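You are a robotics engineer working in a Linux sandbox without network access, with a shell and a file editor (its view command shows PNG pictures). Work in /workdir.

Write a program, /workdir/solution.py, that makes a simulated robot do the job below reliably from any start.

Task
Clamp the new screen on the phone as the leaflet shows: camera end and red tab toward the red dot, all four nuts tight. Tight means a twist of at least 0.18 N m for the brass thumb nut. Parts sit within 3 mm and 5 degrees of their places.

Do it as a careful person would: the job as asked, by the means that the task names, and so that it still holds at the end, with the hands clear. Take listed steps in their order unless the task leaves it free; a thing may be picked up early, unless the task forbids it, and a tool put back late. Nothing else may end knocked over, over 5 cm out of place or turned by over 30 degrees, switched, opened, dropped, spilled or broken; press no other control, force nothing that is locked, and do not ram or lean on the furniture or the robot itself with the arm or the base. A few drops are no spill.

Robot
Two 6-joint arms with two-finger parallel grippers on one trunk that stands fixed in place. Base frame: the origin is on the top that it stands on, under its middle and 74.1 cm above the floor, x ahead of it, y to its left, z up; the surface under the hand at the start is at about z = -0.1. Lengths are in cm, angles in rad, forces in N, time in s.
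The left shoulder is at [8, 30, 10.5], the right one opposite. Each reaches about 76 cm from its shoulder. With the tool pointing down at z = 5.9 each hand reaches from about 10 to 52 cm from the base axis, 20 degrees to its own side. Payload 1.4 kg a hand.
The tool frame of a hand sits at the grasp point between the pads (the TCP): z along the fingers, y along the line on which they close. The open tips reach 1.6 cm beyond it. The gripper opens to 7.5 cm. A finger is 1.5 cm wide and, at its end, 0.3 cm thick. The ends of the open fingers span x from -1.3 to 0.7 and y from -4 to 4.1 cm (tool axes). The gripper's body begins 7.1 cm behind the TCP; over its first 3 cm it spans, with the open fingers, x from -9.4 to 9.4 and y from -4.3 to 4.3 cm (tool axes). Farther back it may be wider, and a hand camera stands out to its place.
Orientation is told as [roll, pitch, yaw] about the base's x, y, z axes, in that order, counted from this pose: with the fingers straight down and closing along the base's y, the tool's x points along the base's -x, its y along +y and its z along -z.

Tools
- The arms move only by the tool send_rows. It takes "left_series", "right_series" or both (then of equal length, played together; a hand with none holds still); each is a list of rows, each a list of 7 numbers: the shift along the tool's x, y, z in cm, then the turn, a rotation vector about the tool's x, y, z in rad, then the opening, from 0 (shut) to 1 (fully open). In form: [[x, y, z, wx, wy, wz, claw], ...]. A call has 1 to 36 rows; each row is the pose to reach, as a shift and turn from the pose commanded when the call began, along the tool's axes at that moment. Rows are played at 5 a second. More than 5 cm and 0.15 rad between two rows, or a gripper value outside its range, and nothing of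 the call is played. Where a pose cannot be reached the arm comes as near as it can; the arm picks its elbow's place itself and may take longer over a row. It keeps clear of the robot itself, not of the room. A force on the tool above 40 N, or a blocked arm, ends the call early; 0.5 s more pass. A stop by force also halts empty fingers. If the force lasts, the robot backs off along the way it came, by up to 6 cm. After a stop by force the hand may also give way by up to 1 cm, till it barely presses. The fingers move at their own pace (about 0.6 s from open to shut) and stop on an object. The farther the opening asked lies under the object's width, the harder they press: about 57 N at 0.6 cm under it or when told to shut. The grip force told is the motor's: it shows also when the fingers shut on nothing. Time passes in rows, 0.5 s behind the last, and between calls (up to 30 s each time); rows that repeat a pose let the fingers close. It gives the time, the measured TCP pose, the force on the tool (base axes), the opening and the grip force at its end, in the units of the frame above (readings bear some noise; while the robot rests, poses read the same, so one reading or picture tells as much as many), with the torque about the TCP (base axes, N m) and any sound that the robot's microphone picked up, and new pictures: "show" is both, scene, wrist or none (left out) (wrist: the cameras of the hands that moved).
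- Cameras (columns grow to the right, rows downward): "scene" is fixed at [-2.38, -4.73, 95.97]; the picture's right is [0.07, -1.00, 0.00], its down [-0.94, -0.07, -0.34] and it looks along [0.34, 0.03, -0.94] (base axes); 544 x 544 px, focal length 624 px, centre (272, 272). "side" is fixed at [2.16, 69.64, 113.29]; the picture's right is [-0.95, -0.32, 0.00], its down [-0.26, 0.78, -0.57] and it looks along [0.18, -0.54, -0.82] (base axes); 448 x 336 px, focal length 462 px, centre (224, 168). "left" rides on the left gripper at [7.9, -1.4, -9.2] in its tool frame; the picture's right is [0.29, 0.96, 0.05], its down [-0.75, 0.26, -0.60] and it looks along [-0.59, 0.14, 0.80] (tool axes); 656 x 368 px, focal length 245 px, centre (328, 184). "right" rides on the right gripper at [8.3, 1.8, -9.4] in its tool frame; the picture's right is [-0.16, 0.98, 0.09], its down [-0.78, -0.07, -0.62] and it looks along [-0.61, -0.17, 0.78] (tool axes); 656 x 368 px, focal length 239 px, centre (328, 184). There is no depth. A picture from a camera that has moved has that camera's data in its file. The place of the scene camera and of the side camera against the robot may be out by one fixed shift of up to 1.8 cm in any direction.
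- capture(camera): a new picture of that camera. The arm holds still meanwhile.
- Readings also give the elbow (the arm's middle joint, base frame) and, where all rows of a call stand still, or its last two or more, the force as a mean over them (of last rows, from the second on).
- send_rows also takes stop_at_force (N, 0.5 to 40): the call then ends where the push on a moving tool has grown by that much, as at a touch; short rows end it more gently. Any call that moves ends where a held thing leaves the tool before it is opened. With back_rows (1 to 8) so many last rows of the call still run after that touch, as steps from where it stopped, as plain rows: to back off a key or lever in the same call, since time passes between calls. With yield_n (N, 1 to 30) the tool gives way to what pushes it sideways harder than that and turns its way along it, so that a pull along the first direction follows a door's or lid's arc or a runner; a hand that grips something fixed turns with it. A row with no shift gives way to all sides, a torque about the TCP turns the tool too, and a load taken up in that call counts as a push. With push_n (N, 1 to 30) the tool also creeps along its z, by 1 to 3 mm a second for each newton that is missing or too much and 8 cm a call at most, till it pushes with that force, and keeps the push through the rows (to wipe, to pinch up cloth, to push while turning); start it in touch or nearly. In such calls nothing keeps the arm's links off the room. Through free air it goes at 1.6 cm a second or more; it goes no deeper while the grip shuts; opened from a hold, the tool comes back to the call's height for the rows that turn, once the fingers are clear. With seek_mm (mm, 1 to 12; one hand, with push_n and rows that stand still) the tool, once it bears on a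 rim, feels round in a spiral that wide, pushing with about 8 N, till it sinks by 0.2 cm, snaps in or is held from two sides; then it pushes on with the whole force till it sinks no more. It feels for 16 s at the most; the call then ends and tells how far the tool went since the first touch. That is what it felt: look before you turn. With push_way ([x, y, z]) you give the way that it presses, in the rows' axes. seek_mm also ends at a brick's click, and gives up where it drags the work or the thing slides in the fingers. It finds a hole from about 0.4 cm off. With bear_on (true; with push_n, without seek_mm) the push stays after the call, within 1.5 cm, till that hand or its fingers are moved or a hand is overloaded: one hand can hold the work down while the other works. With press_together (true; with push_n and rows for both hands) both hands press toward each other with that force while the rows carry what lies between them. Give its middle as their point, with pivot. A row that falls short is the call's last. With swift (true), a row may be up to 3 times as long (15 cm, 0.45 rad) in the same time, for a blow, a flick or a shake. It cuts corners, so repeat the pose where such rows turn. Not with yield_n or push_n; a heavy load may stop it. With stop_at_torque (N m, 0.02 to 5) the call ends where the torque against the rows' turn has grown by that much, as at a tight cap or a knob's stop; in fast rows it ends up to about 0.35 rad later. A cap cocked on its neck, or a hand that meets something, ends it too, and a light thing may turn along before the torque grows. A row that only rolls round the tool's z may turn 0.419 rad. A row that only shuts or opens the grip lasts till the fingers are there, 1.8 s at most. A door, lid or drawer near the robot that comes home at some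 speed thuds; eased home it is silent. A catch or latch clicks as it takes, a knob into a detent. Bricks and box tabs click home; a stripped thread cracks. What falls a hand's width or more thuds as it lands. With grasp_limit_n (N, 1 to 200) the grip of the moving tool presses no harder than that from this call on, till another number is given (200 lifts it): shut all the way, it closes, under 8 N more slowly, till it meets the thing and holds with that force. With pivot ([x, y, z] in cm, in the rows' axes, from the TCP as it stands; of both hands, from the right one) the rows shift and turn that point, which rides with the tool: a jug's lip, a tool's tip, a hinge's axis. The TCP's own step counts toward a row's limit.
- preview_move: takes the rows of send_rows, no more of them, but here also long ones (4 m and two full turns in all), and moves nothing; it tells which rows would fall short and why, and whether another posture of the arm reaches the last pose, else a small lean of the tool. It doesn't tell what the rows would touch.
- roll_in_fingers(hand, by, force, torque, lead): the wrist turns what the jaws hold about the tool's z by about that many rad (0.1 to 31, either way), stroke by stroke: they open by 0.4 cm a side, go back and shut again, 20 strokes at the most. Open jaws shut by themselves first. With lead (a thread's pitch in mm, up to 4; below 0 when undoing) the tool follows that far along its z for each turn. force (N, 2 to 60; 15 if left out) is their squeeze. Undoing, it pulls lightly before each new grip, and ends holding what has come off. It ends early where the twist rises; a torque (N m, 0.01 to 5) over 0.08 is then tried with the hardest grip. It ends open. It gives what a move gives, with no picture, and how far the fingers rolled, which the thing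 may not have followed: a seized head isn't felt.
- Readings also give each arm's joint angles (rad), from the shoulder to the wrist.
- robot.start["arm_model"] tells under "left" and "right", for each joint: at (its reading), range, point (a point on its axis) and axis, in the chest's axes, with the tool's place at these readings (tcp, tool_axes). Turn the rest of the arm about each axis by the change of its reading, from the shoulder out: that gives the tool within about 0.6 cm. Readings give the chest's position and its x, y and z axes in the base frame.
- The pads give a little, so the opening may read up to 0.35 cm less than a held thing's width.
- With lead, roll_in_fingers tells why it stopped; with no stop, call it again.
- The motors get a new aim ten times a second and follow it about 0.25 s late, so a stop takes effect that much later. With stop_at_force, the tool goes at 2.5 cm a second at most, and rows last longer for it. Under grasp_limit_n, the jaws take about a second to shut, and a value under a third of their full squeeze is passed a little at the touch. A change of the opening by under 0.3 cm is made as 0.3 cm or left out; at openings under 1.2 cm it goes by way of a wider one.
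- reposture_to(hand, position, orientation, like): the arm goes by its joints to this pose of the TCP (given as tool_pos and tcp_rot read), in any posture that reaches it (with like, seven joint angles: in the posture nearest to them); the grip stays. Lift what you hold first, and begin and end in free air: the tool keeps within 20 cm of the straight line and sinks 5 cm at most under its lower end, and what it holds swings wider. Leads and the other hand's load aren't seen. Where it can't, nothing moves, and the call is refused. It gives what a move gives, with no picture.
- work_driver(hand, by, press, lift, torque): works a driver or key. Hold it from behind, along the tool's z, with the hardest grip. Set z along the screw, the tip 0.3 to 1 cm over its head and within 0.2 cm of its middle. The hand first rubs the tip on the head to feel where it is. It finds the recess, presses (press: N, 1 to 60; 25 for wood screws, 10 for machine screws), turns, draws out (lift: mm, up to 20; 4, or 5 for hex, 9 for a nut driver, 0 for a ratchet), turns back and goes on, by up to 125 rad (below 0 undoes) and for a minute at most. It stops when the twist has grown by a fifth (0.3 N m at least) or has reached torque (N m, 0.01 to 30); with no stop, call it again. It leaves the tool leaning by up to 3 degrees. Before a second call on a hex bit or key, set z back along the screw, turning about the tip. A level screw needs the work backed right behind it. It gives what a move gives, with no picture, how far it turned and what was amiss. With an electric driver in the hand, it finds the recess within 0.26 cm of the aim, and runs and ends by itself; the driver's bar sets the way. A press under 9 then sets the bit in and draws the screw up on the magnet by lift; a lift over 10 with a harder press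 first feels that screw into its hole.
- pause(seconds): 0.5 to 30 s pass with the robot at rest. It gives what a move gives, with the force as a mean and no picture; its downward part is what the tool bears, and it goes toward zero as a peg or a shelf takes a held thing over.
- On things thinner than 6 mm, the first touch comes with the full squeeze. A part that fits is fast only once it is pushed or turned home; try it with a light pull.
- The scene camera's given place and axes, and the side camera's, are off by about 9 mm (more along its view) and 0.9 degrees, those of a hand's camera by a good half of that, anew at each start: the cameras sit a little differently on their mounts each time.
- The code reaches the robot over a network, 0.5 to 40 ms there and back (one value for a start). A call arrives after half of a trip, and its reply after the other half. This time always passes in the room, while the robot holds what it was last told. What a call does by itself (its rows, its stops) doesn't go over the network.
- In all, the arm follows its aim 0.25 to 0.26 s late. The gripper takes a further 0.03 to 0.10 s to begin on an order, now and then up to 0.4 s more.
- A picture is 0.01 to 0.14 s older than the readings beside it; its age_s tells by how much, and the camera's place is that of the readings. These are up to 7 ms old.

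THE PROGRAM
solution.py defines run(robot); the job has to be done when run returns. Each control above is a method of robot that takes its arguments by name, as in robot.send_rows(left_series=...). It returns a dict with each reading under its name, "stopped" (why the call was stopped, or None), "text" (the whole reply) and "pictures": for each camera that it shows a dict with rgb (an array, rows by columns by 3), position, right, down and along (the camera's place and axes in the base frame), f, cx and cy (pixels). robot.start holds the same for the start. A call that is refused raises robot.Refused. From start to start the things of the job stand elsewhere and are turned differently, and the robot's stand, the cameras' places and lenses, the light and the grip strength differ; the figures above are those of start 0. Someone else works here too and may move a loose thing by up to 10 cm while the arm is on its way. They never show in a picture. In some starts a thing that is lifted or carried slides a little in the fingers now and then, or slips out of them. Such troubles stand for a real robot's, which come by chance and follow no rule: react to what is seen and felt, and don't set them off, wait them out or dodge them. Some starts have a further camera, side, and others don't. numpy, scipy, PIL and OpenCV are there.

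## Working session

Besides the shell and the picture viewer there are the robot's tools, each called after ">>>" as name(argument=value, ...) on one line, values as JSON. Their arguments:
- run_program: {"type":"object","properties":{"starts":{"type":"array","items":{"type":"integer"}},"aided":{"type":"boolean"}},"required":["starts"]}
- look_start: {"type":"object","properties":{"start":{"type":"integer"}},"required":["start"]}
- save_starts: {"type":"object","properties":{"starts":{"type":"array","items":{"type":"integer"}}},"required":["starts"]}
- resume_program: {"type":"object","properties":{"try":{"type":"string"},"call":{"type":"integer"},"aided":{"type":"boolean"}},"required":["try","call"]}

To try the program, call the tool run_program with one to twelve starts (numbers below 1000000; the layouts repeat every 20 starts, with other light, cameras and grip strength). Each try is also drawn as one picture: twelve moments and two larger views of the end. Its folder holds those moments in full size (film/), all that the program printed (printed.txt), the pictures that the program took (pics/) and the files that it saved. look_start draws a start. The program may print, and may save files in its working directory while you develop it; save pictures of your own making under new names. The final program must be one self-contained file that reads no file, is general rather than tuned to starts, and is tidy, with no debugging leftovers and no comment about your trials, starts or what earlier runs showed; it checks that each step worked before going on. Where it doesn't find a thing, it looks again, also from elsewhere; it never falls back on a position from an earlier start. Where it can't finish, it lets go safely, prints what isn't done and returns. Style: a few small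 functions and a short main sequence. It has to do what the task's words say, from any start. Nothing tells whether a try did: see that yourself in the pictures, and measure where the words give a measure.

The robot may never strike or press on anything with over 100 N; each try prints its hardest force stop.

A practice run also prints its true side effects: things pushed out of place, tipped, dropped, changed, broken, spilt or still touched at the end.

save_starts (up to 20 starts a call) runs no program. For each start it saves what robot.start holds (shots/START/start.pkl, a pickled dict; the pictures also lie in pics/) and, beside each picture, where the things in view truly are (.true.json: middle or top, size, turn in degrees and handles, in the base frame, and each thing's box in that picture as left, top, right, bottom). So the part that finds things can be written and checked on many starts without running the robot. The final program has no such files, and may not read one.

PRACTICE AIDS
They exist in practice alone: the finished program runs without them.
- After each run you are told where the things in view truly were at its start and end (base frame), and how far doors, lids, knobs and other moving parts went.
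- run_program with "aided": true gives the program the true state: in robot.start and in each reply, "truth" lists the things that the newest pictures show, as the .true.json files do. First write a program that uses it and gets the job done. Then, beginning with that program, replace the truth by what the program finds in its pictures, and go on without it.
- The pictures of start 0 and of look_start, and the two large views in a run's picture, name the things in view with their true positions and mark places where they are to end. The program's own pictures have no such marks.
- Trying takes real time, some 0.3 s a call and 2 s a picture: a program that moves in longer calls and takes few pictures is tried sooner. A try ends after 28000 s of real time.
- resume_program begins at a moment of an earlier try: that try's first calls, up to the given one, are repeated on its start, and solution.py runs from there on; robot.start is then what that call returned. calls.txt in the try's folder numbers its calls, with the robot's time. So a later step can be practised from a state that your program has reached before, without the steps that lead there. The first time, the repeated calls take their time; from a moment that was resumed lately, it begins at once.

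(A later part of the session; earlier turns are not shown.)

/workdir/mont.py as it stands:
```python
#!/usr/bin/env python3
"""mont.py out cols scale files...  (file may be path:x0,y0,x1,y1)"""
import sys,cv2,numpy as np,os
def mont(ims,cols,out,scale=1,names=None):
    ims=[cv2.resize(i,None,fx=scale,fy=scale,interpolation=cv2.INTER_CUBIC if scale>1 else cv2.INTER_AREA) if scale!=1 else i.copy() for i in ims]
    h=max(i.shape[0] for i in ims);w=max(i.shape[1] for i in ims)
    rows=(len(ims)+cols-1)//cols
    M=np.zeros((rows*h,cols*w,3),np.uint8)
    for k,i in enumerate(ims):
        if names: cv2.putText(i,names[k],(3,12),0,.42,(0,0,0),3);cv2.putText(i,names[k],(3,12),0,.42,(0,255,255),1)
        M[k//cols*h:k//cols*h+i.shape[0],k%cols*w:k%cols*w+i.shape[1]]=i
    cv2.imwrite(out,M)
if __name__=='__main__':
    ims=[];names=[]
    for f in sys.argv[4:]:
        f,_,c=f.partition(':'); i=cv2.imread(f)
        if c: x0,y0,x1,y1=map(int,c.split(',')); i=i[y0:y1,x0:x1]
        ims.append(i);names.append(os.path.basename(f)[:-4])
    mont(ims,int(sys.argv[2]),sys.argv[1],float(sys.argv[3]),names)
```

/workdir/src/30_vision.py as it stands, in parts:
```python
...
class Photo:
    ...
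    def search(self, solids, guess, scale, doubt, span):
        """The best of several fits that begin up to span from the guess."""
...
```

```bash
cd /workdir && cat src/35_finder.py src/40_arm.py src/45_survey.py
```

```text
# ---------------------------------------------------------------- looking for things

def sweep(photo, kind, middle, span, scale):
    """Level poses round a middle where the picture shows every group of probes, with their scores, the best first."""
    signs, yaws, step = kind.signs, kind.yaws, 0.25 if kind.ways else 0.12
    size, rim = int(2 * span / step / scale), int((norm(np.vstack(signs)[:, :2], axis=1).max() + 2) / step)
    grid = np.dstack([*np.mgrid[-rim:size + rim, -rim:size + rim] - size / 2, np.zeros((size + 2 * rim,) * 2)]) * step

    @cache
    def layer(height, tone):
        at = photo.pixels(apply(inv(photo.pose), middle + (grid + height * UP) * scale)).astype(np.float32)
        shown = np.where(photo.covered, np.nan, photo.tones[int(tone)])
        return cv2.remap(shown, at, None, cv2.INTER_LINEAR, borderValue=np.nan)

    def contrast(row, turn):
        ends = (apply(turn, [row[:3] - row[3:6], row[:3] + row[3:6]]) / step + rim + 0.5).astype(int)
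        inner, outer = (layer(row[2], row[6])[i:i + size, j:j + size] for i, j, _ in ends)
        return cv2.patchNaNs(np.clip(abs(inner - outer) if row[6] == ANY else inner - outer, -1, 1), 0.1)

    scores = np.ones((len(yaws), size, size), np.float32)
    for (score, yaw), rows in product(zip(scores, yaws), signs):
        score *= np.maximum(sum(contrast(row, frame(turn=yaw * UP)) for row in rows) / len(rows), 0)
    best, found = scores.max(0) ** (1 / len(signs)), []
    for _ in range(16):
        i, j = np.unravel_index(cv2.blur(best, (3, 3)).argmax(), best.shape)
        yaw = yaws[sum(np.roll(scores[:, i, j], k) / (1 + 3 * abs(k)) for k in range(-5, 6)).argmax()]
        found.append((best[i, j], frame(middle + grid[i + rim, j + rim] * scale, yaw * UP)))
        cv2.circle(best, (int(j), int(i)), int(2 / step), 0, -1)
    return found


# ---------------------------------------------------------------- one arm

class Arm:
    """An arm that is steered by its joints, so that their friction, play and zero errors can be made up for."""
    JOINTS = [0, 1, 3, 4, 5, 6]
    SLACK = np.array([0.009, 0.021, 0.013, 0.014, 0.014, 0.012])    # how far friction keeps a joint from its aim
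    FLEX = np.array([0, 0.075, 0.05, 0.17, 0.15, 0.12])             # share of that gap by which the reading runs ahead
    PLAY = np.array([0.0023, 0, 0, 0, 0, 0])                        # gear play that gravity does not take up

    def __init__(self, robot, side):
        self.robot, self.side = robot, side
        model, chest = robot.start["arm_model"][side], np.round(robot.start["chest position"], 1)
        self.zero, self.points, self.axes, limits = (np.array(model[key])[self.JOINTS]
                                                     for key in ("at", "point", "axis", "range"))
        self.points += chest
        self.lowest, self.highest = limits[:, 0] + 0.025, limits[:, 1] - 0.025
        self.tool = frame(model["tcp"] + chest, Rotation.from_matrix(np.transpose(model["tool_axes"])).as_rotvec())
        self.offset = np.zeros(6)                       # true minus read joint angles
        self.claw, self.load, self.parked, self.adrift = 1.0, None, False, False
        self.note(robot.start, self.zero)
        self.mount = inv(self.pose()) @ Photo(robot.start["pictures"][side]).pose

    def note(self, reply, aim):
        """Take in the readings; without an aim, the arm is holding still where it was stopped."""
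        self.reply, self.width = reply, reply[self.side + "_gripper_width"]
        turn = Rotation.from_euler("xyz", reply[self.side + "_tcp_rot"]).as_rotvec()
        joints = np.array(reply[self.side + "_joint angles"])[self.JOINTS]
        pose, rates = self.chain(joints)
        miss = difference(pose, frame(reply[self.side + "_tool_pos"], turn) @ FINGERS_DOWN)
        weighted = rates.T * np.square([0.055] * 3 + [1] * 3)       # blend the two noisy readings
        joints += np.linalg.solve(weighted @ rates + np.eye(6), weighted @ miss)
        self.aim = joints if aim is None else aim
        self.joints = joints - self.FLEX * (self.aim - joints) - self.PLAY * np.tanh((self.aim - joints) / 0.002)

    def links(self, joints):
        """The tool's pose, and an axis and a point for each joint."""
        pose, lines = np.eye(4), []
        for axis, point, angle in zip(self.axes, self.points, joints - self.zero):
            lines.append((pose[:3, :3] @ axis, apply(pose, point)))
            step = frame(turn=axis * angle)
            step[:3, 3] = point - step[:3, :3] @ point
            pose = pose @ step
        return pose @ self.tool, *np.swapaxes(lines, 0, 1)

    def chain(self, joints):
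        """The tool's pose and its Jacobian, in the tool's axes."""
        pose, axes, points = self.links(joints)
        return pose, np.hstack([np.cross(axes, pose[:3, 3] - points) @ pose[:3, :3], axes @ pose[:3, :3]]).T

    def pose(self, joints=None):
        """Where the tool truly is at these readings, by default the latest."""
        return self.links((self.joints if joints is None else joints) + self.offset)[0]

    def tip_height(self):
        return apply(self.pose(), Fingers.LINE)[:, 2].min()

    def balls(self, joints, width):
        """Rows of centre and radius for balls that fill the arm; the first five are its upper arm."""
        pose, _, points = self.links(joints + self.offset)
        knots = np.c_[points[1:], [4.5, 4, 4, 5, 3.5]]
        hand = np.vstack([Fingers(width).balls(), np.linspace([-1, 0, -13, 1], [*self.mount[:3, 3], 1.6], 5)])
        return np.vstack([*np.linspace(knots[:-1], knots[1:], 6, axis=1), np.c_[apply(pose, hand[:, :3]), hand[:, 3]]])

    def bearing(self, pose):
        return np.arctan2(*(pose[:2, 3] - self.points[0, :2])[::-1])

    def reach(self, pose):
        return norm(pose[:2, 3] - self.points[0, :2])

    def twist(self, tool):
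        return wrapped(heading(tool @ FINGERS_DOWN) - self.bearing(tool))

    def swung(self, bearing, reach, height, twist=0.0):
        """A pose with the fingers down, told from the arm's own axis."""
        x, y, _ = self.points[0]
        return tool_at([x + reach * np.cos(bearing), y + reach * np.sin(bearing), height], bearing + twist)

    def solve(self, target, margin=0.015, joints=None):
        """Readings that bring the tool to the target, and by how much its joints' ends make it miss."""
        if joints is None:
            joints = np.r_[self.bearing(target) * self.axes[0, 2], self.zero[1:5], self.twist(target) * self.axes[5, 2]]
        low = self.lowest + margin - np.minimum(self.offset, 0)
        high = self.highest - margin - np.maximum(self.offset, 0)
        weight = np.array([1, 1, 1, 5, 5, 5])
        for _ in range(25):
            joints = np.clip(joints, low, high)
            pose, rates = self.chain(joints + self.offset)
            miss, rates = difference(pose, target) * weight, rates * weight[:, None]
            step = np.linalg.lstsq(rates, miss, rcond=None)[0]
            free = ~((joints <= low) & (step < 0) | (joints >= high) & (step > 0))
            step = np.linalg.lstsq(rates * free, miss, rcond=None)[0]
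            if abs(step).max() < 1e-4:
                break
            joints = joints + step * min(1, 0.5 / abs(step).max())
        return np.clip(joints, low, high), norm(miss)

    def spaced(self, aims):
        """The aims, with more put in where they lie further apart than a row may go."""
        rows = [self.aim]
        for aim in np.clip(aims, self.lowest, self.highest):
            step = difference(self.links(rows[-1])[0], self.links(aim)[0])
            rows += list(np.linspace(rows[-1], aim, int(max(norm(step[:3]) / 4.5, norm(step[3:]) / 0.14)) + 2)[1:])
        return rows[1:]

    def rows(self, aims, claw):
        origin = self.links(self.aim)[0]
        return {self.side + "_series": [[*difference(origin, self.links(aim)[0]).tolist(), float(claw)] for aim in aims]}

    def shortfall(self, tool, width):
        """By how much the robot would hold the arm off a pose to keep it clear of its own body."""
        reply = self.robot.preview_move(**self.rows(np.linspace(self.aim, self.solve(tool)[0], 4)[1:], width / 7.5))
        return sum(map(float, re.findall(r"3 \(.*body; short by ([\d.]+)", reply["text"])))

    def send(self, aims, **options):
        """Play a list of joint aims."""
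        aims = self.spaced(aims)
        for first in range(0, len(aims), 36):
            batch = aims[first:first + 36]
            reply = self.robot.send_rows(**self.rows(batch, self.claw), **options)
            stopped = reply["stopped"] or "out of reach" in reply["text"] and "out of reach"
            self.note(reply, None if stopped else batch[-1])
            trace_move(self)  #DEV
            if stopped:
                self.load = None if "left the tool" in stopped else self.load
                self.adrift = True
                raise Trouble(f"the {self.side} arm was stopped ({stopped})")

    def rest(self):
        """Command the pose that the arm stands in: after any stop, rows count from a known pose only then."""
        self.note(self.robot.pause(seconds=1), None)
        position, orientation, like = (self.reply[self.side + key] for key in ("_tool_pos", "_tcp_rot", "_joint angles"))
        with suppress(self.robot.Refused):
            self.note(self.robot.reposture_to(hand=self.side, position=position, orientation=orientation, like=like), self.aim)
        self.adrift = False

    def line(self, start, target, pace):
        """Joint angles along a straight line from the joints `start` to a pose, `pace` cm to a row."""
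        goal = self.solve(target)[0]
        a, b = self.pose(start), self.pose(goal)
        count = int(max(norm((b - a)[:3, 3]) / pace, norm(difference(a, b)[3:]) / 0.135, abs(goal - start).max() / 0.18)) + 1
        path = []
        for share in np.arange(1, count) / count:
            between = start + share * (goal - start)
            pose = self.pose(between)
            pose[:3, 3] = a[:3, 3] + share * (b - a)[:3, 3]
            path.append(self.solve(pose, joints=between)[0])
        return path + [goal]

    def path(self, targets, pace, start):
        path = [start]
        for target in targets:
            path += self.line(path[-1], target, pace)
        return path

    def move(self, *targets, pace=3.0):
        path, self.parked = self.path(targets, pace, self.joints), False
        aims = list(path[1:] + np.clip(np.diff(path, axis=0) / 0.003, -0.75, 0.75) * self.SLACK)
        self.send(aims + aims[-1:])

    def check_free(self):
        if norm(difference(self.pose(), self.pose(self.aim)) * [1, 1, 1, 30, 30, 30]) > 5:
            raise Trouble(f"something holds the {self.side} arm back")

    def nudge(self, step, rows=1):
        """A short step of the joints, each aim running ahead by what the friction takes."""
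        way, lag = np.sign(step) * (abs(step) > 0.0012), self.aim - self.joints
        lead = np.where(way, way * np.clip(way * lag, 0.7 * self.SLACK, 1.7 * self.SLACK), lag)
        self.send([self.joints + lead + way * abs(step) * min(1, k / rows) for k in range(1, rows + 2)])

    def creep(self, target):
        miss = difference(self.pose(), target)
        step = self.solve(target, joints=self.joints)[0] - self.joints
        self.nudge(step, 1 + int(norm(miss[:3]) / 0.5 + norm(miss[3:]) / 0.08))

    def settle(self, target):
        for _ in range(3):
            self.creep(target)
            if norm((self.pose() - target)[:3, 3]) < 0.18:
                break

    def correction(self, target, point, round_part):
        """Steps of shoulder and wrist that bring a point of the tool to where the target has it.

        A round part may turn, so that the wrist's roll, with its short lever, can do the fine work.
        """
        pose, rates = self.chain(self.joints + self.offset)
        miss = difference(pose @ frame(point), target @ frame(point))
        rates[:3] += np.cross(rates[3:].T, point).T
        rows, ease = ([0, 1, 2], [0, 1, 0, 0.06, 0.3, 1]) if round_part else ([0, 1, 2, 5], [0, 1, 0, 1, 1, 1])
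        return np.linalg.lstsq(rates[rows] * ease, miss[rows], rcond=None)[0] * ease

    def poise(self, target, height):
        """Hover so that the shoulder alone, which swings true whatever its friction, can lower the tool to the target."""
        goal = self.solve(target, joints=self.joints)[0]
        goal[1] -= height / self.chain(goal)[1][2, 1]
        self.creep(self.pose(goal))
        sag = height - (self.pose() - target)[2, 3]
        if sag > 0.25:
            self.dip(-sag)

    def trim(self, target, point, round_part):
        """While hovering, correct with the wrist until the point would come down on its place."""
        for _ in range(8):
            step = self.correction(target, point, round_part)
            trace("    trim", step * 1e3)  #DEV
            step *= abs(step) > [1, 1, 1, 0.003, 0.0025, 0.005]
            if not step.any():
                break
            self.nudge(0.85 * step)

    def dip(self, depth):
        step = depth / -(self.pose()[2, :3] @ self.chain(self.joints + self.offset)[1][:3, 1])
        self.nudge(np.array([0, step, 0, 0, 0, 0]), 1 + int(abs(depth) / 0.25))

    def lower(self, target):
        """Go down to the target in short steps, and tell how far above it the tool was held up."""
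        gaps, bears = [np.inf] * 4 + [(self.pose() - target)[2, 3]], False
        while gaps[-1] > 0.1 and gaps[-3 if bears else -5] - gaps[-1] > 0.12:
            self.creep(raised(target, max(gaps[-1] - 0.4, -0.1)))
            gaps.append((self.pose() - target)[2, 3])
            bears = self.reply[self.side + "_ft_force"][2] > 4
        return gaps[-1]

    def grip(self, width, force=None, rows=2):
        self.claw = min(1.0, width / 7.5)
        rest = self.joints + np.clip(self.aim - self.joints, -0.7 * self.SLACK, 0.7 * self.SLACK)
        self.send([rest] * rows, **({"grasp_limit_n": force} if force else {}))

    def look(self):
        photo = Photo(self.robot.capture(camera=self.side)["pictures"][self.side])
        photo.pose = self.pose() @ self.mount
        photo.cover(self.pose(), Fingers(self.width).hulls())
        trace_photo(self, photo)  #DEV
        return photo

    def calibrate(self):
        """Find how the camera sits on the hand from the outline of the open fingers."""
        photos = [Photo(reply["pictures"][self.side]) for reply in (self.robot.capture(camera=self.side), self.robot.start)]
        best = Fit(inv(self.mount), 0, 0)
        for photo, depth in product(photos, (0, 1.2, -1.2)):
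            photo.pose = np.eye(4)
            fit = photo.search([Fingers(self.width)], raised(inv(self.mount), depth), 1, [0.5] * 3 + [0.007] * 3, 2)
            best = max(best, photo.fit([Fingers(self.width)], fit.pose, 1, [0.5] * 3 + [0.003] * 3), key=lambda fit: fit.share)
        trace("calibrated", best.share, difference(inv(self.mount), best.pose) * MM)  #DEV
        if best.share < 0.55:
            raise Trouble(f"the {self.side} camera does not show the fingers")
        self.mount = inv(best.pose)


# ---------------------------------------------------------------- where the base and the arms truly are

class Survey:
    """A Kalman filter over both arms' joint offsets, the pose of the base and the size of the parts."""
    NOISE = np.diag(np.square([0.1, 0.1, 0.1, 0.004, 0.004, 0.005]))
    DRIFT = np.diag(np.square([0.0005] * 12 + [0.015, 0.015, 0, 0.001, 0]))
    SHOVE = np.diag(np.square([0] * 12 + [1, 1, 0, 0.1, 0]))

    def __init__(self, arms, base, scale):
        self.arms = arms
        self.adopt(np.r_[np.zeros(12), base[:3, 3], heading(base), scale])
        self.spread = np.diag(np.square([0] * 12 + [2, 2, 0.6, 0.03, 0.02]))
        for k, arm in enumerate(arms):      # the offsets turn the tool much more than they shift it
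            shifts = arm.chain(arm.zero)[1][:3] / 0.8
            loose = np.diag(1 / np.square([0.04, 0.04, 0.04, 0.06, 0.06, 0.09]))
            self.spread[6 * k:6 * k + 6, 6 * k:6 * k + 6] = inv(loose + shifts.T @ shifts)

    def adopt(self, state):
        self.state, self.base, self.scale = state, frame(state[12:15], state[15] * UP), state[16]
        self.bench = state[14] - SLAB * self.scale
        self.arms[0].offset, self.arms[1].offset = state[:6], state[6:12]

    def update(self, arm, view):
        """Take in the pose of the base as the arm's camera sees it."""
        view, before = scaled(view, 1 / self.scale), self.state

        def misfit(state):
            self.adopt(state)
            return difference(arm.pose(), self.base @ inv(arm.mount @ scaled(view, self.scale)))

        state, spread = before, self.spread + self.DRIFT
        for turn in range(3):
            miss = misfit(state)
            rates = np.transpose([(misfit(state + step) - miss) / 1e-5 for step in np.eye(17) * 1e-5])
            if turn == 0 and miss @ np.linalg.solve(rates @ spread @ rates.T + self.NOISE, miss) > 25:
                spread = spread + self.SHOVE
            gain = spread @ rates.T @ inv(rates @ spread @ rates.T + self.NOISE)
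            if turn == 0: trace("survey miss", miss * [10, 10, 10, 1e3, 1e3, 1e3])  #DEV
            state = before - gain @ (miss + rates @ (before - state))
        self.spread = spread - gain @ rates @ spread
        self.adopt(state)
```

```bash
cd /workdir && cat src/55_travel.py src/80_nuts.py src/90_run.py; cat final.sh dev.sh tr.sh; cat dev/drops_big.py dev/big.py
```

```text
# ---------------------------------------------------------------- getting about

def travel(room, arm, goal):
    """Go up, across and down to the goal, round anything tall, with the other arm out of the way."""
    if goal is not arm.berth:
        park(room, room.other[arm])
    sag = 4 if arm.load and arm.load.kind is PLATE else 0
    height, width, ends = room.survey.bench + 11 + sag, 7.5 * arm.claw or arm.width, (arm.pose(), goal)
    first, last = (raised(pose, max(0, height - pose[2, 3])) for pose in ends)
    wanted = min(1.8, room.clearance(arm, [arm.solve(pose)[0] for pose in (first, last)], width, ends)) - 0.3
    detours = [[]] + [[arm.swung(bearing, reach, height, twist)] for twist in (0, 1.3, -1.3) for reach in (28, 21, 36)
                      for bearing in np.linspace(arm.bearing(first), arm.bearing(last), 3)]

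    def lack(detour):
        path = arm.path([*detour, last], 5, arm.solve(first)[0])
        inside = min(arm.reach(first), arm.reach(last), 19) - 1 - min(arm.reach(arm.pose(joints)) for joints in path)
        return max(inside / 4, wanted - room.clearance(arm, path, width, ends))

    missing, detour = cheapest(((lack(detour), detour) for detour in detours), 0)
    if detour or missing > 0: trace("  detour", missing, wanted, [p[:3, 3] for p in detour])  #DEV
    if missing > 1.5 and goal is not arm.berth:
        raise Trouble(f"the {arm.side} arm has no clear way")
    arm.move(first, first, *detour, last, goal)
    arm.check_free()


def park(room, *arms):
    for arm in arms:
        if not arm.parked:
            travel(room, arm, arm.berth)
            arm.parked = True


def views(room):
    """Pictures of the bench from ever more places, each with the middle and span of what it shows."""
    yield room.scene(),
    park(room, *room.arms)
    yield room.scene(),
    for (bearing, reach, twist), arm in product(((0.5, 24, 0), (0, 22, 1.3), (0, 22, -1.3), (0, 36, 0), (1, 24, 0),
                                                (0.6, 34, 0), (1, 22, 1.3), (-0.4, 24, 0)), room.arms[::-1]):
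        inward = -np.sign(arm.points[0, 1])
        tool = arm.swung(inward * bearing, reach, room.survey.bench + 12, inward * twist)
        if room.strain(arm, tool, arm.width) < 8:
            travel(room, arm, tool)
            yield arm.look(), tool[:2, 3], 24
            yield room.scene(),


def find(room, kind):
    """How a thing of this kind lies, and where; it is looked for from other places until it shows."""
    for count, (photo, *area) in enumerate(views(room)):
        room.note(photo, PARTS[PARTS.index(kind):] if kind in PARTS and not area else [kind], *area)
        if count and not any(room.sightings[state] for state in states(kind)):
            room.note(photo, states(kind)[1:], *area)
        for state in states(kind)[::-1]:
            if room.sightings[state]:
                pose = room.sightings[state][0][1]
                return state, next(other for other in (room.measured.get(state, pose), pose) if apart(pose, other) < 3)
    room.mistaken = []
    raise Trouble(f"no {kind.name} is to be seen")


def see_base(room, arm, photo):
    """The pose of the base in a picture of the hand's camera, which also improves the survey."""
    survey, solids = room.survey, room.assembly([PLATE])
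    fit = photo.fit(solids, survey.base, survey.scale, [0.5] * 3 + [0.02, 0.02, 0.03], reaches=(10, 8, 5, 3, 2, 2))
    if fit.share < 0.6:
        start = photo.slide(solids, scaled(inv(photo.pose) @ survey.base, 1 / survey.scale), 4)
        wide = photo.fit(solids, survey.base, survey.scale, [2] * 3 + [0.1] * 3, start, (20, 14, 10, 8, 5, 3, 2, 2))
        fit = max(fit, wide, key=lambda fit: fit.count)
    trace("  base", fit.share, fit.count)  #DEV
    if fit.share < 0.45:
        raise Trouble("the base is not where it was")
    if not room.open_seats(PLATE):      # the plate has play on the studs, so it must not have the last word
        first = fit  #DEV
        fit = photo.fit(room.assembly(), fit.pose, survey.scale, [0.1, 0.1, 0.02, 0.002, 0.002, 0.01], reaches=(3, 2, 2))
        trace("  base2", fit.share, fit.count, difference(first.pose, fit.pose) * MM)  #DEV
    view = inv(photo.pose) @ fit.pose
    survey.update(arm, view)
    room.sightings[BASE] = [(1, survey.base)]
    return arm.pose() @ arm.mount @ view


def get_bearings(room):
    """Find leaflet and base, and learn from several views of the base where the hands and cameras truly are."""
    room.scene_error = np.eye(4)
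    park(room, *room.arms)
    find(room, LEAFLET)
    guess, photo = find(room, BASE)[1], room.scene()
    ray = (photo.fit(BASE.solids, guess, 1, [2, 2, 10, 0.001, 0.001, 0.1]).pose - photo.pose)[:3, 3]
    scale = (guess - photo.pose)[2, 3] / ray[2]
    survey = room.survey = Survey(room.arms, guess, scale)
    TR["survey"] = survey; trace("scale", scale, guess[:3, 3])  #DEV
    for arm in room.arms[::-1]:
        arm.calibrate()
        for twist in (0, 1.2, -1.2):
            tools = [tool_at(survey.base[:3, 3] + (8 if twist else 10) * UP, arm.bearing(survey.base) + twist * share)
                     @ frame([back, aside, 0]) for share in (1, 0.5) for back in (3.5, 0) for aside in (0, 3, -3)]
            studs = [room.seat_pose(seat) for seat in STUD.seats]
            travel(room, arm, cheapest(((-room.clearance(arm, [arm.solve(tool)[0]], 7.5, studs), tool) for tool in tools), -3)[1])
            see_base(room, arm, arm.look())
            fit = photo.fit(BASE.solids, guess, survey.scale, [2, 2, 4, 0.001, 0.001, 0.1])
            error = frame((survey.base - fit.pose)[:3, 3])
            room.sightings[LEAFLET] = [(1, error @ inv(room.scene_error) @ room.sightings[LEAFLET][0][1])]
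            room.scene_error = error
    trace("survey", survey.state[:12] * 1e3, survey.state[12:16], survey.scale, error[:3, 3], true("base"))  #DEV
    room.untouched, photo.pose = photo, room.scene_error @ photo.pose
    return True


# ---------------------------------------------------------------- the nuts

LEAD = 0.1 / (2 * np.pi)        # cm that a nut sinks for each rad
THREAD = 37                     # rad through which it turns freely, at the least
TIGHT = 0.3                     # N m by which the twist has to rise above that of free turning


def start_thread(room, arm, seat):
    """Turn the nut while pressing it on its stud. Tell whether it then withstands a light pull."""
    yaws, nut = stroke(room, arm, seat)[2:], arm.pose() @ arm.load.pose
    middle = np.r_[nut[:2, 3], arm.pose()[2, 3] - 0.35]
    arm.move(*(tool_at(middle, yaw) for yaw in yaws))
    height, room.turned[seat] = arm.pose()[2, 3], np.ptp(yaws)
    for pull in (0.3, 0.6, 0.6):
        arm.creep(tool_at([*middle[:2], height + pull], yaws[-1]))
    trace("  THREAD", (height - middle[2] - 0.35) * 10, (arm.pose()[2, 3] - height) * 10, arm.width)  #DEV
    return arm.pose()[2, 3] < height + 0.15


def turn_tight(arm, middle, yaws):
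    """Turn in short steps, the first with open fingers to learn the friction. Tell the twist, if the nut got tight."""
    twists = []
    for yaw in yaws[1:]:
        arm.move(tool_at(middle, yaw))
        twists.append(arm.reply[arm.side + "_torque"][2])
        twist = twists[-1] - max(np.median(twists[:1] + twists[:-4]), 0.08)
        if twist > TIGHT:
            trace("  TWISTS", len(twists), twists[-7:], arm.width)  #DEV
            return twist
        if arm.claw:
            arm.grip(0, 45, 5)
    trace("  twists", min(twists), np.median(twists), max(twists), arm.width)  #DEV
    return None


def screw_down(room, seat):
    """Turn a nut down, stroke by stroke: briskly while it must be loose, and then by feel until it is tight."""
    if seat in room.open_seats(NUT):
        bring(room, NUT)
        return False
    place, width = room.seat_pose(seat), opening(room, NUT)
    arm = max(room.arms, key=lambda arm: len(stroke(room, arm, seat)[:28]) - 0.1 * abs(arm.reach(place) - 28))
    yaws, arm.claw = stroke(room, arm, seat), width / 7.5
    travel(room, arm, tool_at(place[:3, 3] + 5.5 * UP, yaws[0]))
    if not is_seated(room, arm, NUT, seat, raised(place, NUT.release)):
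        room.unsure = Move(Hold(arm, 0, 0, None), None, None, seat)
        return False
    arm.settle(tool_at(room.seat_pose(seat)[:3, 3] + 4.2 * UP, yaws[0]))
    while room.turned[seat] < THREAD + 35:
        to_go = THREAD - room.turned[seat]
        place = see_base(room, arm, arm.look()) @ frame(np.multiply(seat, room.survey.scale))
        middle = place[:3, 3] + (1.6 + max(0.5, to_go * LEAD + 0.15)) * UP
        trace("  NUT", to_go, difference(arm.pose(), place)[:3] * 10, near(NUT, place))  #DEV
        arm.settle(tool_at(middle, yaws[0]))
        trace("  centred", difference(arm.pose(), place)[:3] * 10)  #DEV
        room.turned[seat] += np.ptp(yaws)
        if to_go > np.ptp(yaws) + 3:
            arm.grip(0, 18, 5)
            arm.move(*(tool_at(middle, yaw) for yaw in yaws[1:]))
        elif twist := turn_tight(arm, middle, yaws):
            room.tightness[seat] = twist
            arm.grip(width, rows=3)
            arm.move(raised(arm.pose(), 4), pace=1)
            return True
        trace("  turned", difference(arm.pose(), place)[:3] * 10, arm.width, arm.reply[arm.side + "_torque"][2])  #DEV
        arm.grip(width, rows=3)
        arm.move(*(tool_at(middle + 0.3 * UP, yaw) for yaw in yaws[::-1]))
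    raise Trouble("a nut does not get tight")


# ---------------------------------------------------------------- the job

def clear_hands(room):
    """Put down what is held and take both hands out of the way."""
    if any(arm.adrift for arm in room.arms):
        for arm in room.arms:
            arm.rest()
    for arm in room.arms:
        if arm.load and not arm.claw and arm.width > 0.8:
            put_aside(room, arm)
        arm.load = None
        if not arm.claw:
            arm.grip(arm.width + 1.6, rows=3)
    park(room, *room.arms)
    return True


def persist(room, step, *arguments, tries=14):
    """Repeat a step until it tells that it is complete, clearing up after each trouble."""
    trouble = None
    for _ in range(tries):
        try:
            if trouble:
                print(f"Trying again, as {trouble}.")
                clear_hands(room)
            trouble = None
            trace("=====", step.__name__, *[getattr(a, "name", a) for a in arguments])  #DEV
            if step(room, *arguments):
                return
        except (Trouble, ValueError, room.robot.Refused) as error:
            trouble = error
            trace("TROUBLE", error, "" if isinstance(error, Trouble) else __import__("traceback").format_exc())  #DEV
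    raise Trouble(trouble or "no way was found")


def run(robot):
    robot = Spy(robot)  #DEV
    room = Room(robot)
    steps = [("finding the base", get_bearings)]
    steps += [(f"placing the {kind.name}" + ("s" if kind.small else ""), bring, kind) for kind in PARTS for _ in kind.seats]
    steps += [("tightening the nuts", screw_down, seat) for seat in 2 * NUT.seats]
    if TR.get("skip"): steps = steps[:-8]  #DEV
    try:
        while steps:
            persist(room, *steps[0][1:])
            steps.pop(0)
        print("The screen is clamped; the nuts are tight at", *(f"{twist:.2f}" for twist in room.tightness.values()), "N m.")
    except Trouble as trouble:
        print(f"Giving up, as {trouble}. Not done: {', '.join(dict.fromkeys(step[0] for step in steps))}.")
    try:
        persist(room, clear_hands, tries=3)
    except Trouble as trouble:
        print(f"Not done: clearing the hands, as {trouble}.")
#!/bin/sh
# final build: the sources without the tracing lines
cd /workdir && cat src/*.py | grep -v '#DEV$' > solution.py && ! grep -n 'trace\|TR\[\|Spy\|\bMM\b' solution.py
#!/bin/sh
# dev build: sources + tracing + an experiment
cd /workdir && cat src/*.py dev/trace.py "$@" > solution.py
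#!/bin/sh
# tr.sh RUN PATTERN [width]: grep a trace
grep -hE "$2" /workdir/runs/$1*/trace.txt | sed -E 's/ +/ /g; s/\[ /[/g' | cut -c1-${3:-190}
TR.update(skip=True, cap=1700)
LEFT = {PHONE: 1, SCREEN: 1, PAD: 1, SLEEVE: 2, PLATE: 1, NUT: 2}
import sys
_send = Arm.send
def send(self, aims, **o):
    if 'rng' not in TR:
        TR['rng'] = np.random.default_rng(int(self.robot.start['pictures']['scene']['rgb'].sum()))
        for k in (PHONE, SCREEN, PAD, PLATE): LEFT[k] = {SCREEN: 2, PHONE: 1}.get(k, 0)
    if self.load and LEFT.get(self.load.kind) and sys._getframe(2).f_code.co_name == 'travel' and sys._getframe(3).f_code.co_name == 'put_in':
        LEFT[self.load.kind] -= 1
        aims = aims[:TR['rng'].integers(2, len(aims) - 1)]
        _send(self, aims)
        self.claw = min(1, (self.width + 1.2) / 7.5)
        _send(self, aims[-1:] * 2)
        self.load, self.adrift = None, True
        raise Trouble('DROP left the tool')
    _send(self, aims, **o)
Arm.send = send
BIG = 1
TR.update(skip=True, cap=900)
_bring = bring
def bring(room, kind):
    return True if kind in (SLEEVE, PLATE, NUT) else _bring(room, kind)
```

```bash
cd /workdir && ./tr.sh 042_start86 'see scr|SEATED|PLAN scr|TROUBLE|held' 230; ls runs/042_start86*; cat runs/042_start86*/printed.txt | tail; cat dev/trace.py
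```

```text
[31 52s] held 0.993 352 [-0.28 -0.06 0.06 -0.02 0.79 -2.61] 5.886 [([51.1, 25.8, 1.8], -101.0, 1)]
[33 56s] TROUBLE DROP left the tool 
[52 83s] held 0.899 328 [-0.63 -0.29 0.69 3.17 4.83 -0.46] 5.886 [([27.6, 1.2, 3.8], -107.0, 2)]
[54 85s] held 0.905 329 [-0.02 0. -0.01 0.28 0.18 -0.07] 5.886 [([28.1, 1.9, 4.6], -107.0, 2)]
[56 86s] held 0.886 326 [0.09 -0.02 0.05 -0.15 -0.12 -0.03] 5.89 [([28.3, 2.7, 3.9], -107.0, 1)]
[66 95s] held 0.877 323 [-0.04 0. -0. 0.17 0.4 -0.52] 5.89 [([28.3, 2.5, 1.9], -107.0, 0)]
[69 98s] SEATED phone 0.925 361 [0.56 0.22 1.29] 0.007 [([28.3, 2.5, 1.9], -107.0, 0)]
[80 118s] PLAN screen 11.235 left 0 ([33.7, 31.0], 28, -0.2) ([19.0, 18.0], 18, 2.1) None
[82 124s] see screen 0.969 117 [0.97] [9.81 4.41 6.08 -10.61 -9.29 18.86] [([33.4, 30.3, 1.0], 171.0, 0)]
[84 126s] see screen 0.977 132 [0.98] [-1.08 -0.61 0.21 -2.63 -12.25 4.12] [([33.4, 30.3, 1.0], 171.0, 0)]
[88 130s] held 0.956 113 [0.18 -0.07 -0.15 0.63 0.66 -1.22] 5.854 [([33.2, 30.4, 3.7], 171.0, 1)]
[152 144s] PLAN screen 3.868 right 0.2 ([18.6, 18.2], 50, 0.1) ([28.1, 2.6], 39, 0.3) (0, 0, 1.3)
[156 159s] see screen 0.981 140 [0.98] [-1.16 2.22 6.59 0.76 8.92 -0.84] [([19.2, 17.9, -0.5], -101.0, 0)]
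[158 161s] see screen 0.982 140 [0.98] [0.71 1.72 -0.3 -0. -1.89 -1.44] [([19.2, 17.9, -0.5], -101.0, 0)]
[162 166s] held 0.981 117 [0.01 -0.12 -0.18 1.21 0.07 -0.76] 5.845 [([19.1, 17.4, 1.7], -101.0, 1)]
[164 169s] TROUBLE DROP left the tool 
[211 260s] PLAN screen 16.337 right 0 ([18.4, 10.9], 43, 0.0) ([37.0, -24.0], 32, 1.6) None
[213 269s] see screen 0.787 115 [0.79] [-0.21 -4.37 -2.61 -3.84 -3.09 -40.34] [([19.0, 10.6, -0.5], -108.0, 180)]
[215 271s] see screen 0.794 117 [0.79] [-0.08 -0.03 -0.37 1.94 1.02 1.93] [([19.0, 10.6, -0.5], -108.0, 180)]
[220 277s] held 0.762 96 [0.68 0.14 -0.16 -1.05 -0.18 -3.42] 5.892 [([18.9, 10.6, 2.1], -108.0, 180)]
[231 291s] PLAN screen 6.888 right 0 ([37.1, -24.1], 32, -1.5) ([28.1, 2.6], 39, 0.3) (0, 0, 1.3)
[233 299s] see screen 0.765 115 [0.77] [0.11 0.59 -0.79 14.09 3.47 -0.26] [([37.2, -24.2, -0.5], -76.0, 180)]
[235 301s] see screen 0.764 120 [0.76] [0.25 0.01 -0.19 -1.45 1.4 0.29] [([37.2, -24.2, -0.5], -76.0, 180)]
[241 309s] held 0.76 100 [0.03 -0.16 -0.08 -1.15 -0.54 -0.19] 5.854 [([36.9, -24.2, 2.2], -76.0, 179)]
[243 312s] TROUBLE DROP left the tool 
[313 452s] TROUBLE no screen is to be seen 
[379 587s] TROUBLE no screen is to be seen 
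[384 594s] PLAN screen 9.928 right 0.4 ([35.3, -21.4], 31, 1.8) ([28.1, 2.6], 39, 0.3) (0, 0, 1.3)
[386 598s] see screen 0.759 120 [0.76] [-0.25 4.2 -9.43 -5.43 -15.8 -27.34] []
[388 601s] see screen 0.768 122 [0.77] [1.37 0.63 0.11 -0.41 8.51 2.48] []
[394 608s] held 0.709 96 [-0.45 -0.13 -0.03 -2.4 0.96 -2.53] 5.873 [([36.1, -22.1, 2.0], -63.0, 179)]
[396 612s] held 0.698 95 [0.07 -0.06 0.07 0.73 0.01 0.2 ] 5.873 [([28.0, 2.4, 4.8], -106.0, 179)]
[399 614s] held 0.679 93 [0.99 0.03 0.27 -9.66 2.06 0.26] 5.873 [([28.1, 2.4, 3.5], -106.0, 180)]
[407 621s] held 0.666 92 [-0.97 -0.01 -0.16 6.3 2.09 0.46] 5.873 [([28.3, 2.5, 2.4], -107.0, 180)]
[410 624s] SEATED screen 0.683 104 [0.05 0.36 0.28] 0.008 [([28.2, 2.4, 2.4], -107.0, 180)]
[420 639s] held 0.983 126 [0.36 0.08 -1.1 -8.92 -6.66 -3.63] 5.741 [([32.0, 21.5, 4.2], 178.0, 1)]
[422 644s] held 0.765 107 [-0.09 -0.09 -0.07 3.39 -5.82 -3.12] 5.741 [([28.1, 2.7, 5.2], 74.0, 0)]
[424 645s] held 0.748 110 [-0.07 0.01 0.07 1.35 -0.43 0.69] 5.746 [([28.5, 2.3, 4.4], 74.0, 1)]
[429 650s] SEATED pad 0.769 134 [-0.95 -0.58 0.51] 0.004 [([28.2, 2.5, 3.0], 73.0, 0)]
calls.txt
dbg
film
film.png
moves.pkl
pics
printed.txt
solution.py
trace.txt
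Trying again, as DROP left the tool.
Trying again, as DROP left the tool.
Trying again, as DROP left the tool.
Trying again, as no screen is to be seen.
Trying again, as no screen is to be seen.
The screen is clamped; the nuts are tight at N m.
import pickle, os, time
np.set_printoptions(precision=2, suppress=True, linewidth=200)
TR = dict(n=0, log=None, robot=None, last=None, calls=0, t=0)
def trace(*a):
    if TR['log'] is None: TR['log'] = open('trace.txt', 'w')
    print(f"[{TR['calls']} {TR['t']:.0f}s]", *[round(float(x), 3) if isinstance(x, (float, np.floating)) else x for x in a], file=TR['log'], flush=True)
def trace_move(arm):
    r = arm.reply; TR['t'] = r['t']
    if TR['t'] > TR.get('cap', 2600): raise SystemError('dev time cap')
    with open('moves.pkl', 'ab') as f: pickle.dump((TR['calls'], arm.side, arm.aim, arm.joints, r[arm.side + '_ft_force'], r[arm.side + '_torque'], arm.chain(arm.joints)), f)
    trace('  mv', arm.side[0], arm.pose()[:3, 3], 'lag', ((arm.aim - arm.joints) * 1000).round().astype(int), 'F', r[arm.side + '_ft_force'], 'w', arm.width, r[arm.side + '_grasp_force'],
          [(k, v) for k, v in r.items() if not k.startswith(('left_', 'right_', 'chest', 'text', 'truth', 'pictures')) and 'joints allow' not in k and k != 't' and v] or '')
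def trace_photo(arm, photo):
    os.makedirs('dbg', exist_ok=True)
    photo.name = f"dbg/{TR['calls']:04d}_{arm.side[0] if arm else 's'}"
    if not arm: pickle.dump(dict(pic=TR["last"], pose=photo.pose, covered=np.packbits(photo.covered)), open(photo.name + ".pkl", "wb"))
    if arm: pickle.dump(dict(pic=TR['last'], pose=photo.pose, mount=arm.mount, width=arm.width, joints=arm.joints, offset=arm.offset, side=arm.side, state=TR['survey'].state if TR.get('survey') else None), open(photo.name + '.pkl', 'wb'))
def trace_fit(photo, at, met):
    if not hasattr(photo, 'name'): return
    if not hasattr(photo, 'im'):
        im = np.clip(photo.rgb[:, :, ::-1], 0, 255).astype(np.uint8)
        photo.im = cv2.resize(im, None, fx=2, fy=2, interpolation=cv2.INTER_CUBIC)
    for p, g in zip(at, met):
        cv2.circle(photo.im, tuple((np.clip((p + .5) * 2 - .5, -99, 3000) * 4).round().astype(int).tolist()), 3, (255, 0, 255) if g else (0, 255, 255), -1, cv2.LINE_AA, 2)
    cv2.imwrite(photo.name + '.jpg', photo.im, [cv2.IMWRITE_JPEG_QUALITY, 88])
class Spy:
    def __init__(s, robot): s.r = robot; s.start = robot.start; s.Refused = robot.Refused; s.truth = robot.start.get('truth'); TR['robot'] = s
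    def __getattr__(s, name):
        def call(**k):
            r = getattr(s.r, name)(**k); TR['calls'] += 1
            if r.get('pictures'):
                p = list(r['pictures'].values())[0]
                TR['last'] = dict(p, rgb=None, png=sorted(os.listdir('pics'), key=lambda f: (int(f.split('_')[0]), f.endswith('png')))[-1])
                s.truth = r.get('truth')
            return r
        return call
def true(name):
    return [(t['centre'], t['yaw'], t['tilt']) for t in (TR['robot'].truth or []) if name in t['name'].split()]
MM = np.array([10, 10, 10, 1e3, 1e3, 1e3])
def near(kind, pose):
    return sorted(true(states(kind)[0].name), key=lambda t: norm(t[0] - pose[:3, 3]))[:1]
```

```bash
cd /workdir; cat dev/lib.py; ls shots | head -50
```

```text
import pickle,sys,glob,json,os,re
for f in sorted(glob.glob('/workdir/src/*.py')): exec(compile(open(f).read(),f,'exec'))
sys.path.append('/workdir');from mont import mont
np.set_printoptions(precision=3,suppress=True,linewidth=190)
def trace(*a): pass
def trace_fit(photo,at,met): photo.marks=getattr(photo,'marks',[])+[(at,met)]
def load(path):
    d=pickle.load(open(path if path.endswith('pkl') else path+'.pkl','rb'));run=os.path.dirname(os.path.dirname(path))
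    d['pic']['rgb']=cv2.imread(f"{run}/pics/{d['pic']['png']}")[:,:,::-1]
    ph=Photo(d['pic']);ph.pose=d['pose'];ph.d=d;ph.tool=d['pose']@inv(d['mount']);ph.cover(ph.tool,Fingers(d['width']).hulls());return ph
def draw(ph,z=2,last=None):
    im=cv2.resize(np.clip(ph.rgb[:,:,::-1],0,255).astype(np.uint8),None,fx=z,fy=z,interpolation=cv2.INTER_CUBIC)
    for at,met in getattr(ph,'marks',[])[last:]:
        for p,g in zip(at,met): cv2.circle(im,tuple((np.clip((p+.5)*z-.5,-99,4000)*4).round().astype(int).tolist()),4,(255,0,255) if g else (0,255,255),-1,cv2.LINE_AA,2)
    return im
def rect(ph,P,hx,hy,res,sc=1):
    x,y=np.meshgrid(np.arange(-hx,hx,res),-np.arange(-hy,hy,res))
    uv=ph.pixels(apply(inv(ph.pose)@P,np.stack([x,y,0*x],-1)*sc)).astype(np.float32)
    return np.clip(cv2.remap(ph.rgb,uv,None,cv2.INTER_CUBIC)[:,:,::-1],0,255).astype(np.uint8)
def moves(run):
    out=[];f=open(f'/workdir/runs/{run}/moves.pkl','rb')
    while 1:
        try: out.append(pickle.load(f))
        except EOFError: return out
def truth(i):
    out={}
    for c in ('scene','side','left','right'):
        T=json.load(open(f'/workdir/shots/{i}/pics/000_{c}.true.json'));T=T if isinstance(T,list) else T.get('things',T)
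        for t in T:
            L=out.setdefault(t['name'].split()[-1] if 'leaflet' not in t['name'] or 'press' in t['name'] else 'other',[])
            if not any(t['centre']==u['centre'] for u in L): t['cam']=c;t['pose']=frame(t['centre'][:2]+[t['foot_top_z'][0]],np.radians(t['yaw'])*UP);L.append(t)
    return out
def start(i): return pickle.load(open(f'/workdir/shots/{i}/start.pkl','rb'))
def loads(path):
    d=pickle.load(open(path+'.pkl','rb'));run=os.path.dirname(os.path.dirname(path))
    d['pic']['rgb']=cv2.imread(f"{run}/pics/{d['pic']['png']}")[:,:,::-1]
    ph=Photo(d['pic']);ph.pose=d['pose'];ph.d=d;ph.covered=np.unpackbits(d['covered'])[:544*544].reshape(544,544).copy();return ph
def outlined(ph,z=1):
    im=draw(ph,z);c=cv2.findContours(cv2.resize(ph.covered,None,fx=z,fy=z,interpolation=0),cv2.RETR_LIST,cv2.CHAIN_APPROX_SIMPLE)[0];cv2.drawContours(im,c,-1,(0,0,255),1);return im
0
1
10
11
12
13
14
15
16
17
18
19
2
20
21
22
23
24
25
26
27
28
29
3
30
31
32
33
34
35
36
37
38
39
4
5
6
7
8
9
```

```bash
cd /workdir && for f in runs/0[23][0-9]*/trace.txt runs/04*/trace.txt; do python3 - "$f" <<'EOF'
import sys,re
f=sys.argv[1]; last=None; out=[]; drop=False
for l in open(f):
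    m=re.search(r'PLAN (\w+)',l)
    if m: last=m.group(1)
    if 'TROUBLE' in l and ('left the tool' in l) and last in('screen','phone','pad','plate'):
        drop=(last,'F' if 'DROP' in l else 'N')
    m=re.search(r' see (\w+) .*\[\(\[(.*)\], (\S+), (\d+)\)\]',l)
    if m and drop:
        out.append((*drop,int(m.group(4)))); drop=False
if drop: out.append((*drop,None))
if out: print(f.split('/')[1],out)
EOF
done
```

```text
026_start4 [('screen', 'N', 0)]
027_start41 [('phone', 'N', 0), ('phone', 'N', 0)]
027_start46 [('screen', 'N', 0)]
027_start50 [('phone', 'N', 0)]
028_start67 [('screen', 'N', 0), ('screen', 'N', 15), ('screen', 'N', 16)]
028_start68 [('screen', 'N', 1)]
029_start44 [('screen', 'N', 12)]
029_start54 [('screen', 'N', 0)]
029_start55 [('screen', 'N', 4)]
031_start83 [('phone', 'N', 17)]
035_start61 [('phone', 'N', 0)]
035_start79 [('screen', 'N', 0), ('screen', 'N', 5), ('screen', 'N', 4)]
039_start70 [('pad', 'N', 11)]
039_start83 [('phone', 'N', 7)]
039_start91 [('screen', 'N', 3)]
039_start96 [('screen', 'N', 12), ('pad', 'N', 0)]
041_start111 [('screen', 'N', 0), ('screen', 'N', 4)]
042_start110 [('phone', 'F', 8), ('screen', 'F', 7), ('screen', 'F', 0)]
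042_start111 [('phone', 'F', 11), ('screen', 'F', 13), ('screen', 'F', 0)]
042_start86 [('phone', 'F', 0), ('screen', 'F', 180), ('screen', 'F', 0)]
042_start93 [('phone', 'F', 12), ('screen', 'F', 0)]
042_start94 [('phone', 'F', 10), ('screen', 'F', 0), ('screen', 'F', 4)]
042_start95 [('phone', 'F', 11), ('screen', 'F', 1), ('screen', 'N', 7), ('screen', 'F', 0)]
042_start98 [('phone', 'F', 19), ('screen', 'F', 7), ('screen', 'F', 13)]
042_start99 [('phone', 'F', 12), ('screen', 'F', 0), ('screen', 'F', 7)]
```

```bash
cd /workdir && ls runs/042_start86/dbg | head -80 | tr '\n' ' '; ./mont.py v/m.png 2 0.5 runs/042_start86/dbg/0156_r.jpg runs/042_start86/dbg/0213_r.jpg runs/042_start86/dbg/0233_r.jpg runs/042_start86/dbg/0410_r.jpg
```

```text
0003_s.pkl 0004_s.pkl 0005_s.jpg 0005_s.pkl 0008_r.jpg 0008_r.pkl 0010_r.jpg 0010_r.pkl 0012_r.jpg 0012_r.pkl 0016_l.jpg 0016_l.pkl 0018_l.jpg 0018_l.pkl 0020_l.jpg 0020_l.pkl 0021_s.pkl 0023_l.jpg 0023_l.pkl 0025_l.jpg 0025_l.pkl 0031_l.jpg 0031_l.pkl 0039_s.pkl 0040_s.pkl 0042_r.pkl 0044_r.jpg 0044_r.pkl 0046_r.jpg 0046_r.pkl 0052_r.jpg 0052_r.pkl 0054_r.jpg 0054_r.pkl 0056_r.jpg 0056_r.pkl 0066_r.jpg 0066_r.pkl 0069_r.jpg 0069_r.pkl 0070_s.pkl 0072_s.pkl 0074_r.pkl 0075_s.pkl 0078_l.pkl 0080_s.pkl 0082_l.jpg 0082_l.pkl 0084_l.jpg 0084_l.pkl 0088_l.jpg 0088_l.pkl 0098_s.pkl 0156_r.jpg 0156_r.pkl 0158_r.jpg 0158_r.pkl 0162_r.jpg 0162_r.pkl 0170_s.pkl 0171_s.pkl 0173_r.pkl 0174_s.pkl 0177_l.pkl 0178_s.pkl 0181_r.pkl 0182_s.pkl 0185_l.pkl 0186_s.pkl 0189_r.pkl 0190_s.pkl 0193_l.pkl 0194_s.pkl 0197_r.pkl 0198_s.pkl 0201_l.pkl 0202_s.pkl 0205_r.pkl 0206_s.pkl 0209_l.pkl 
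```

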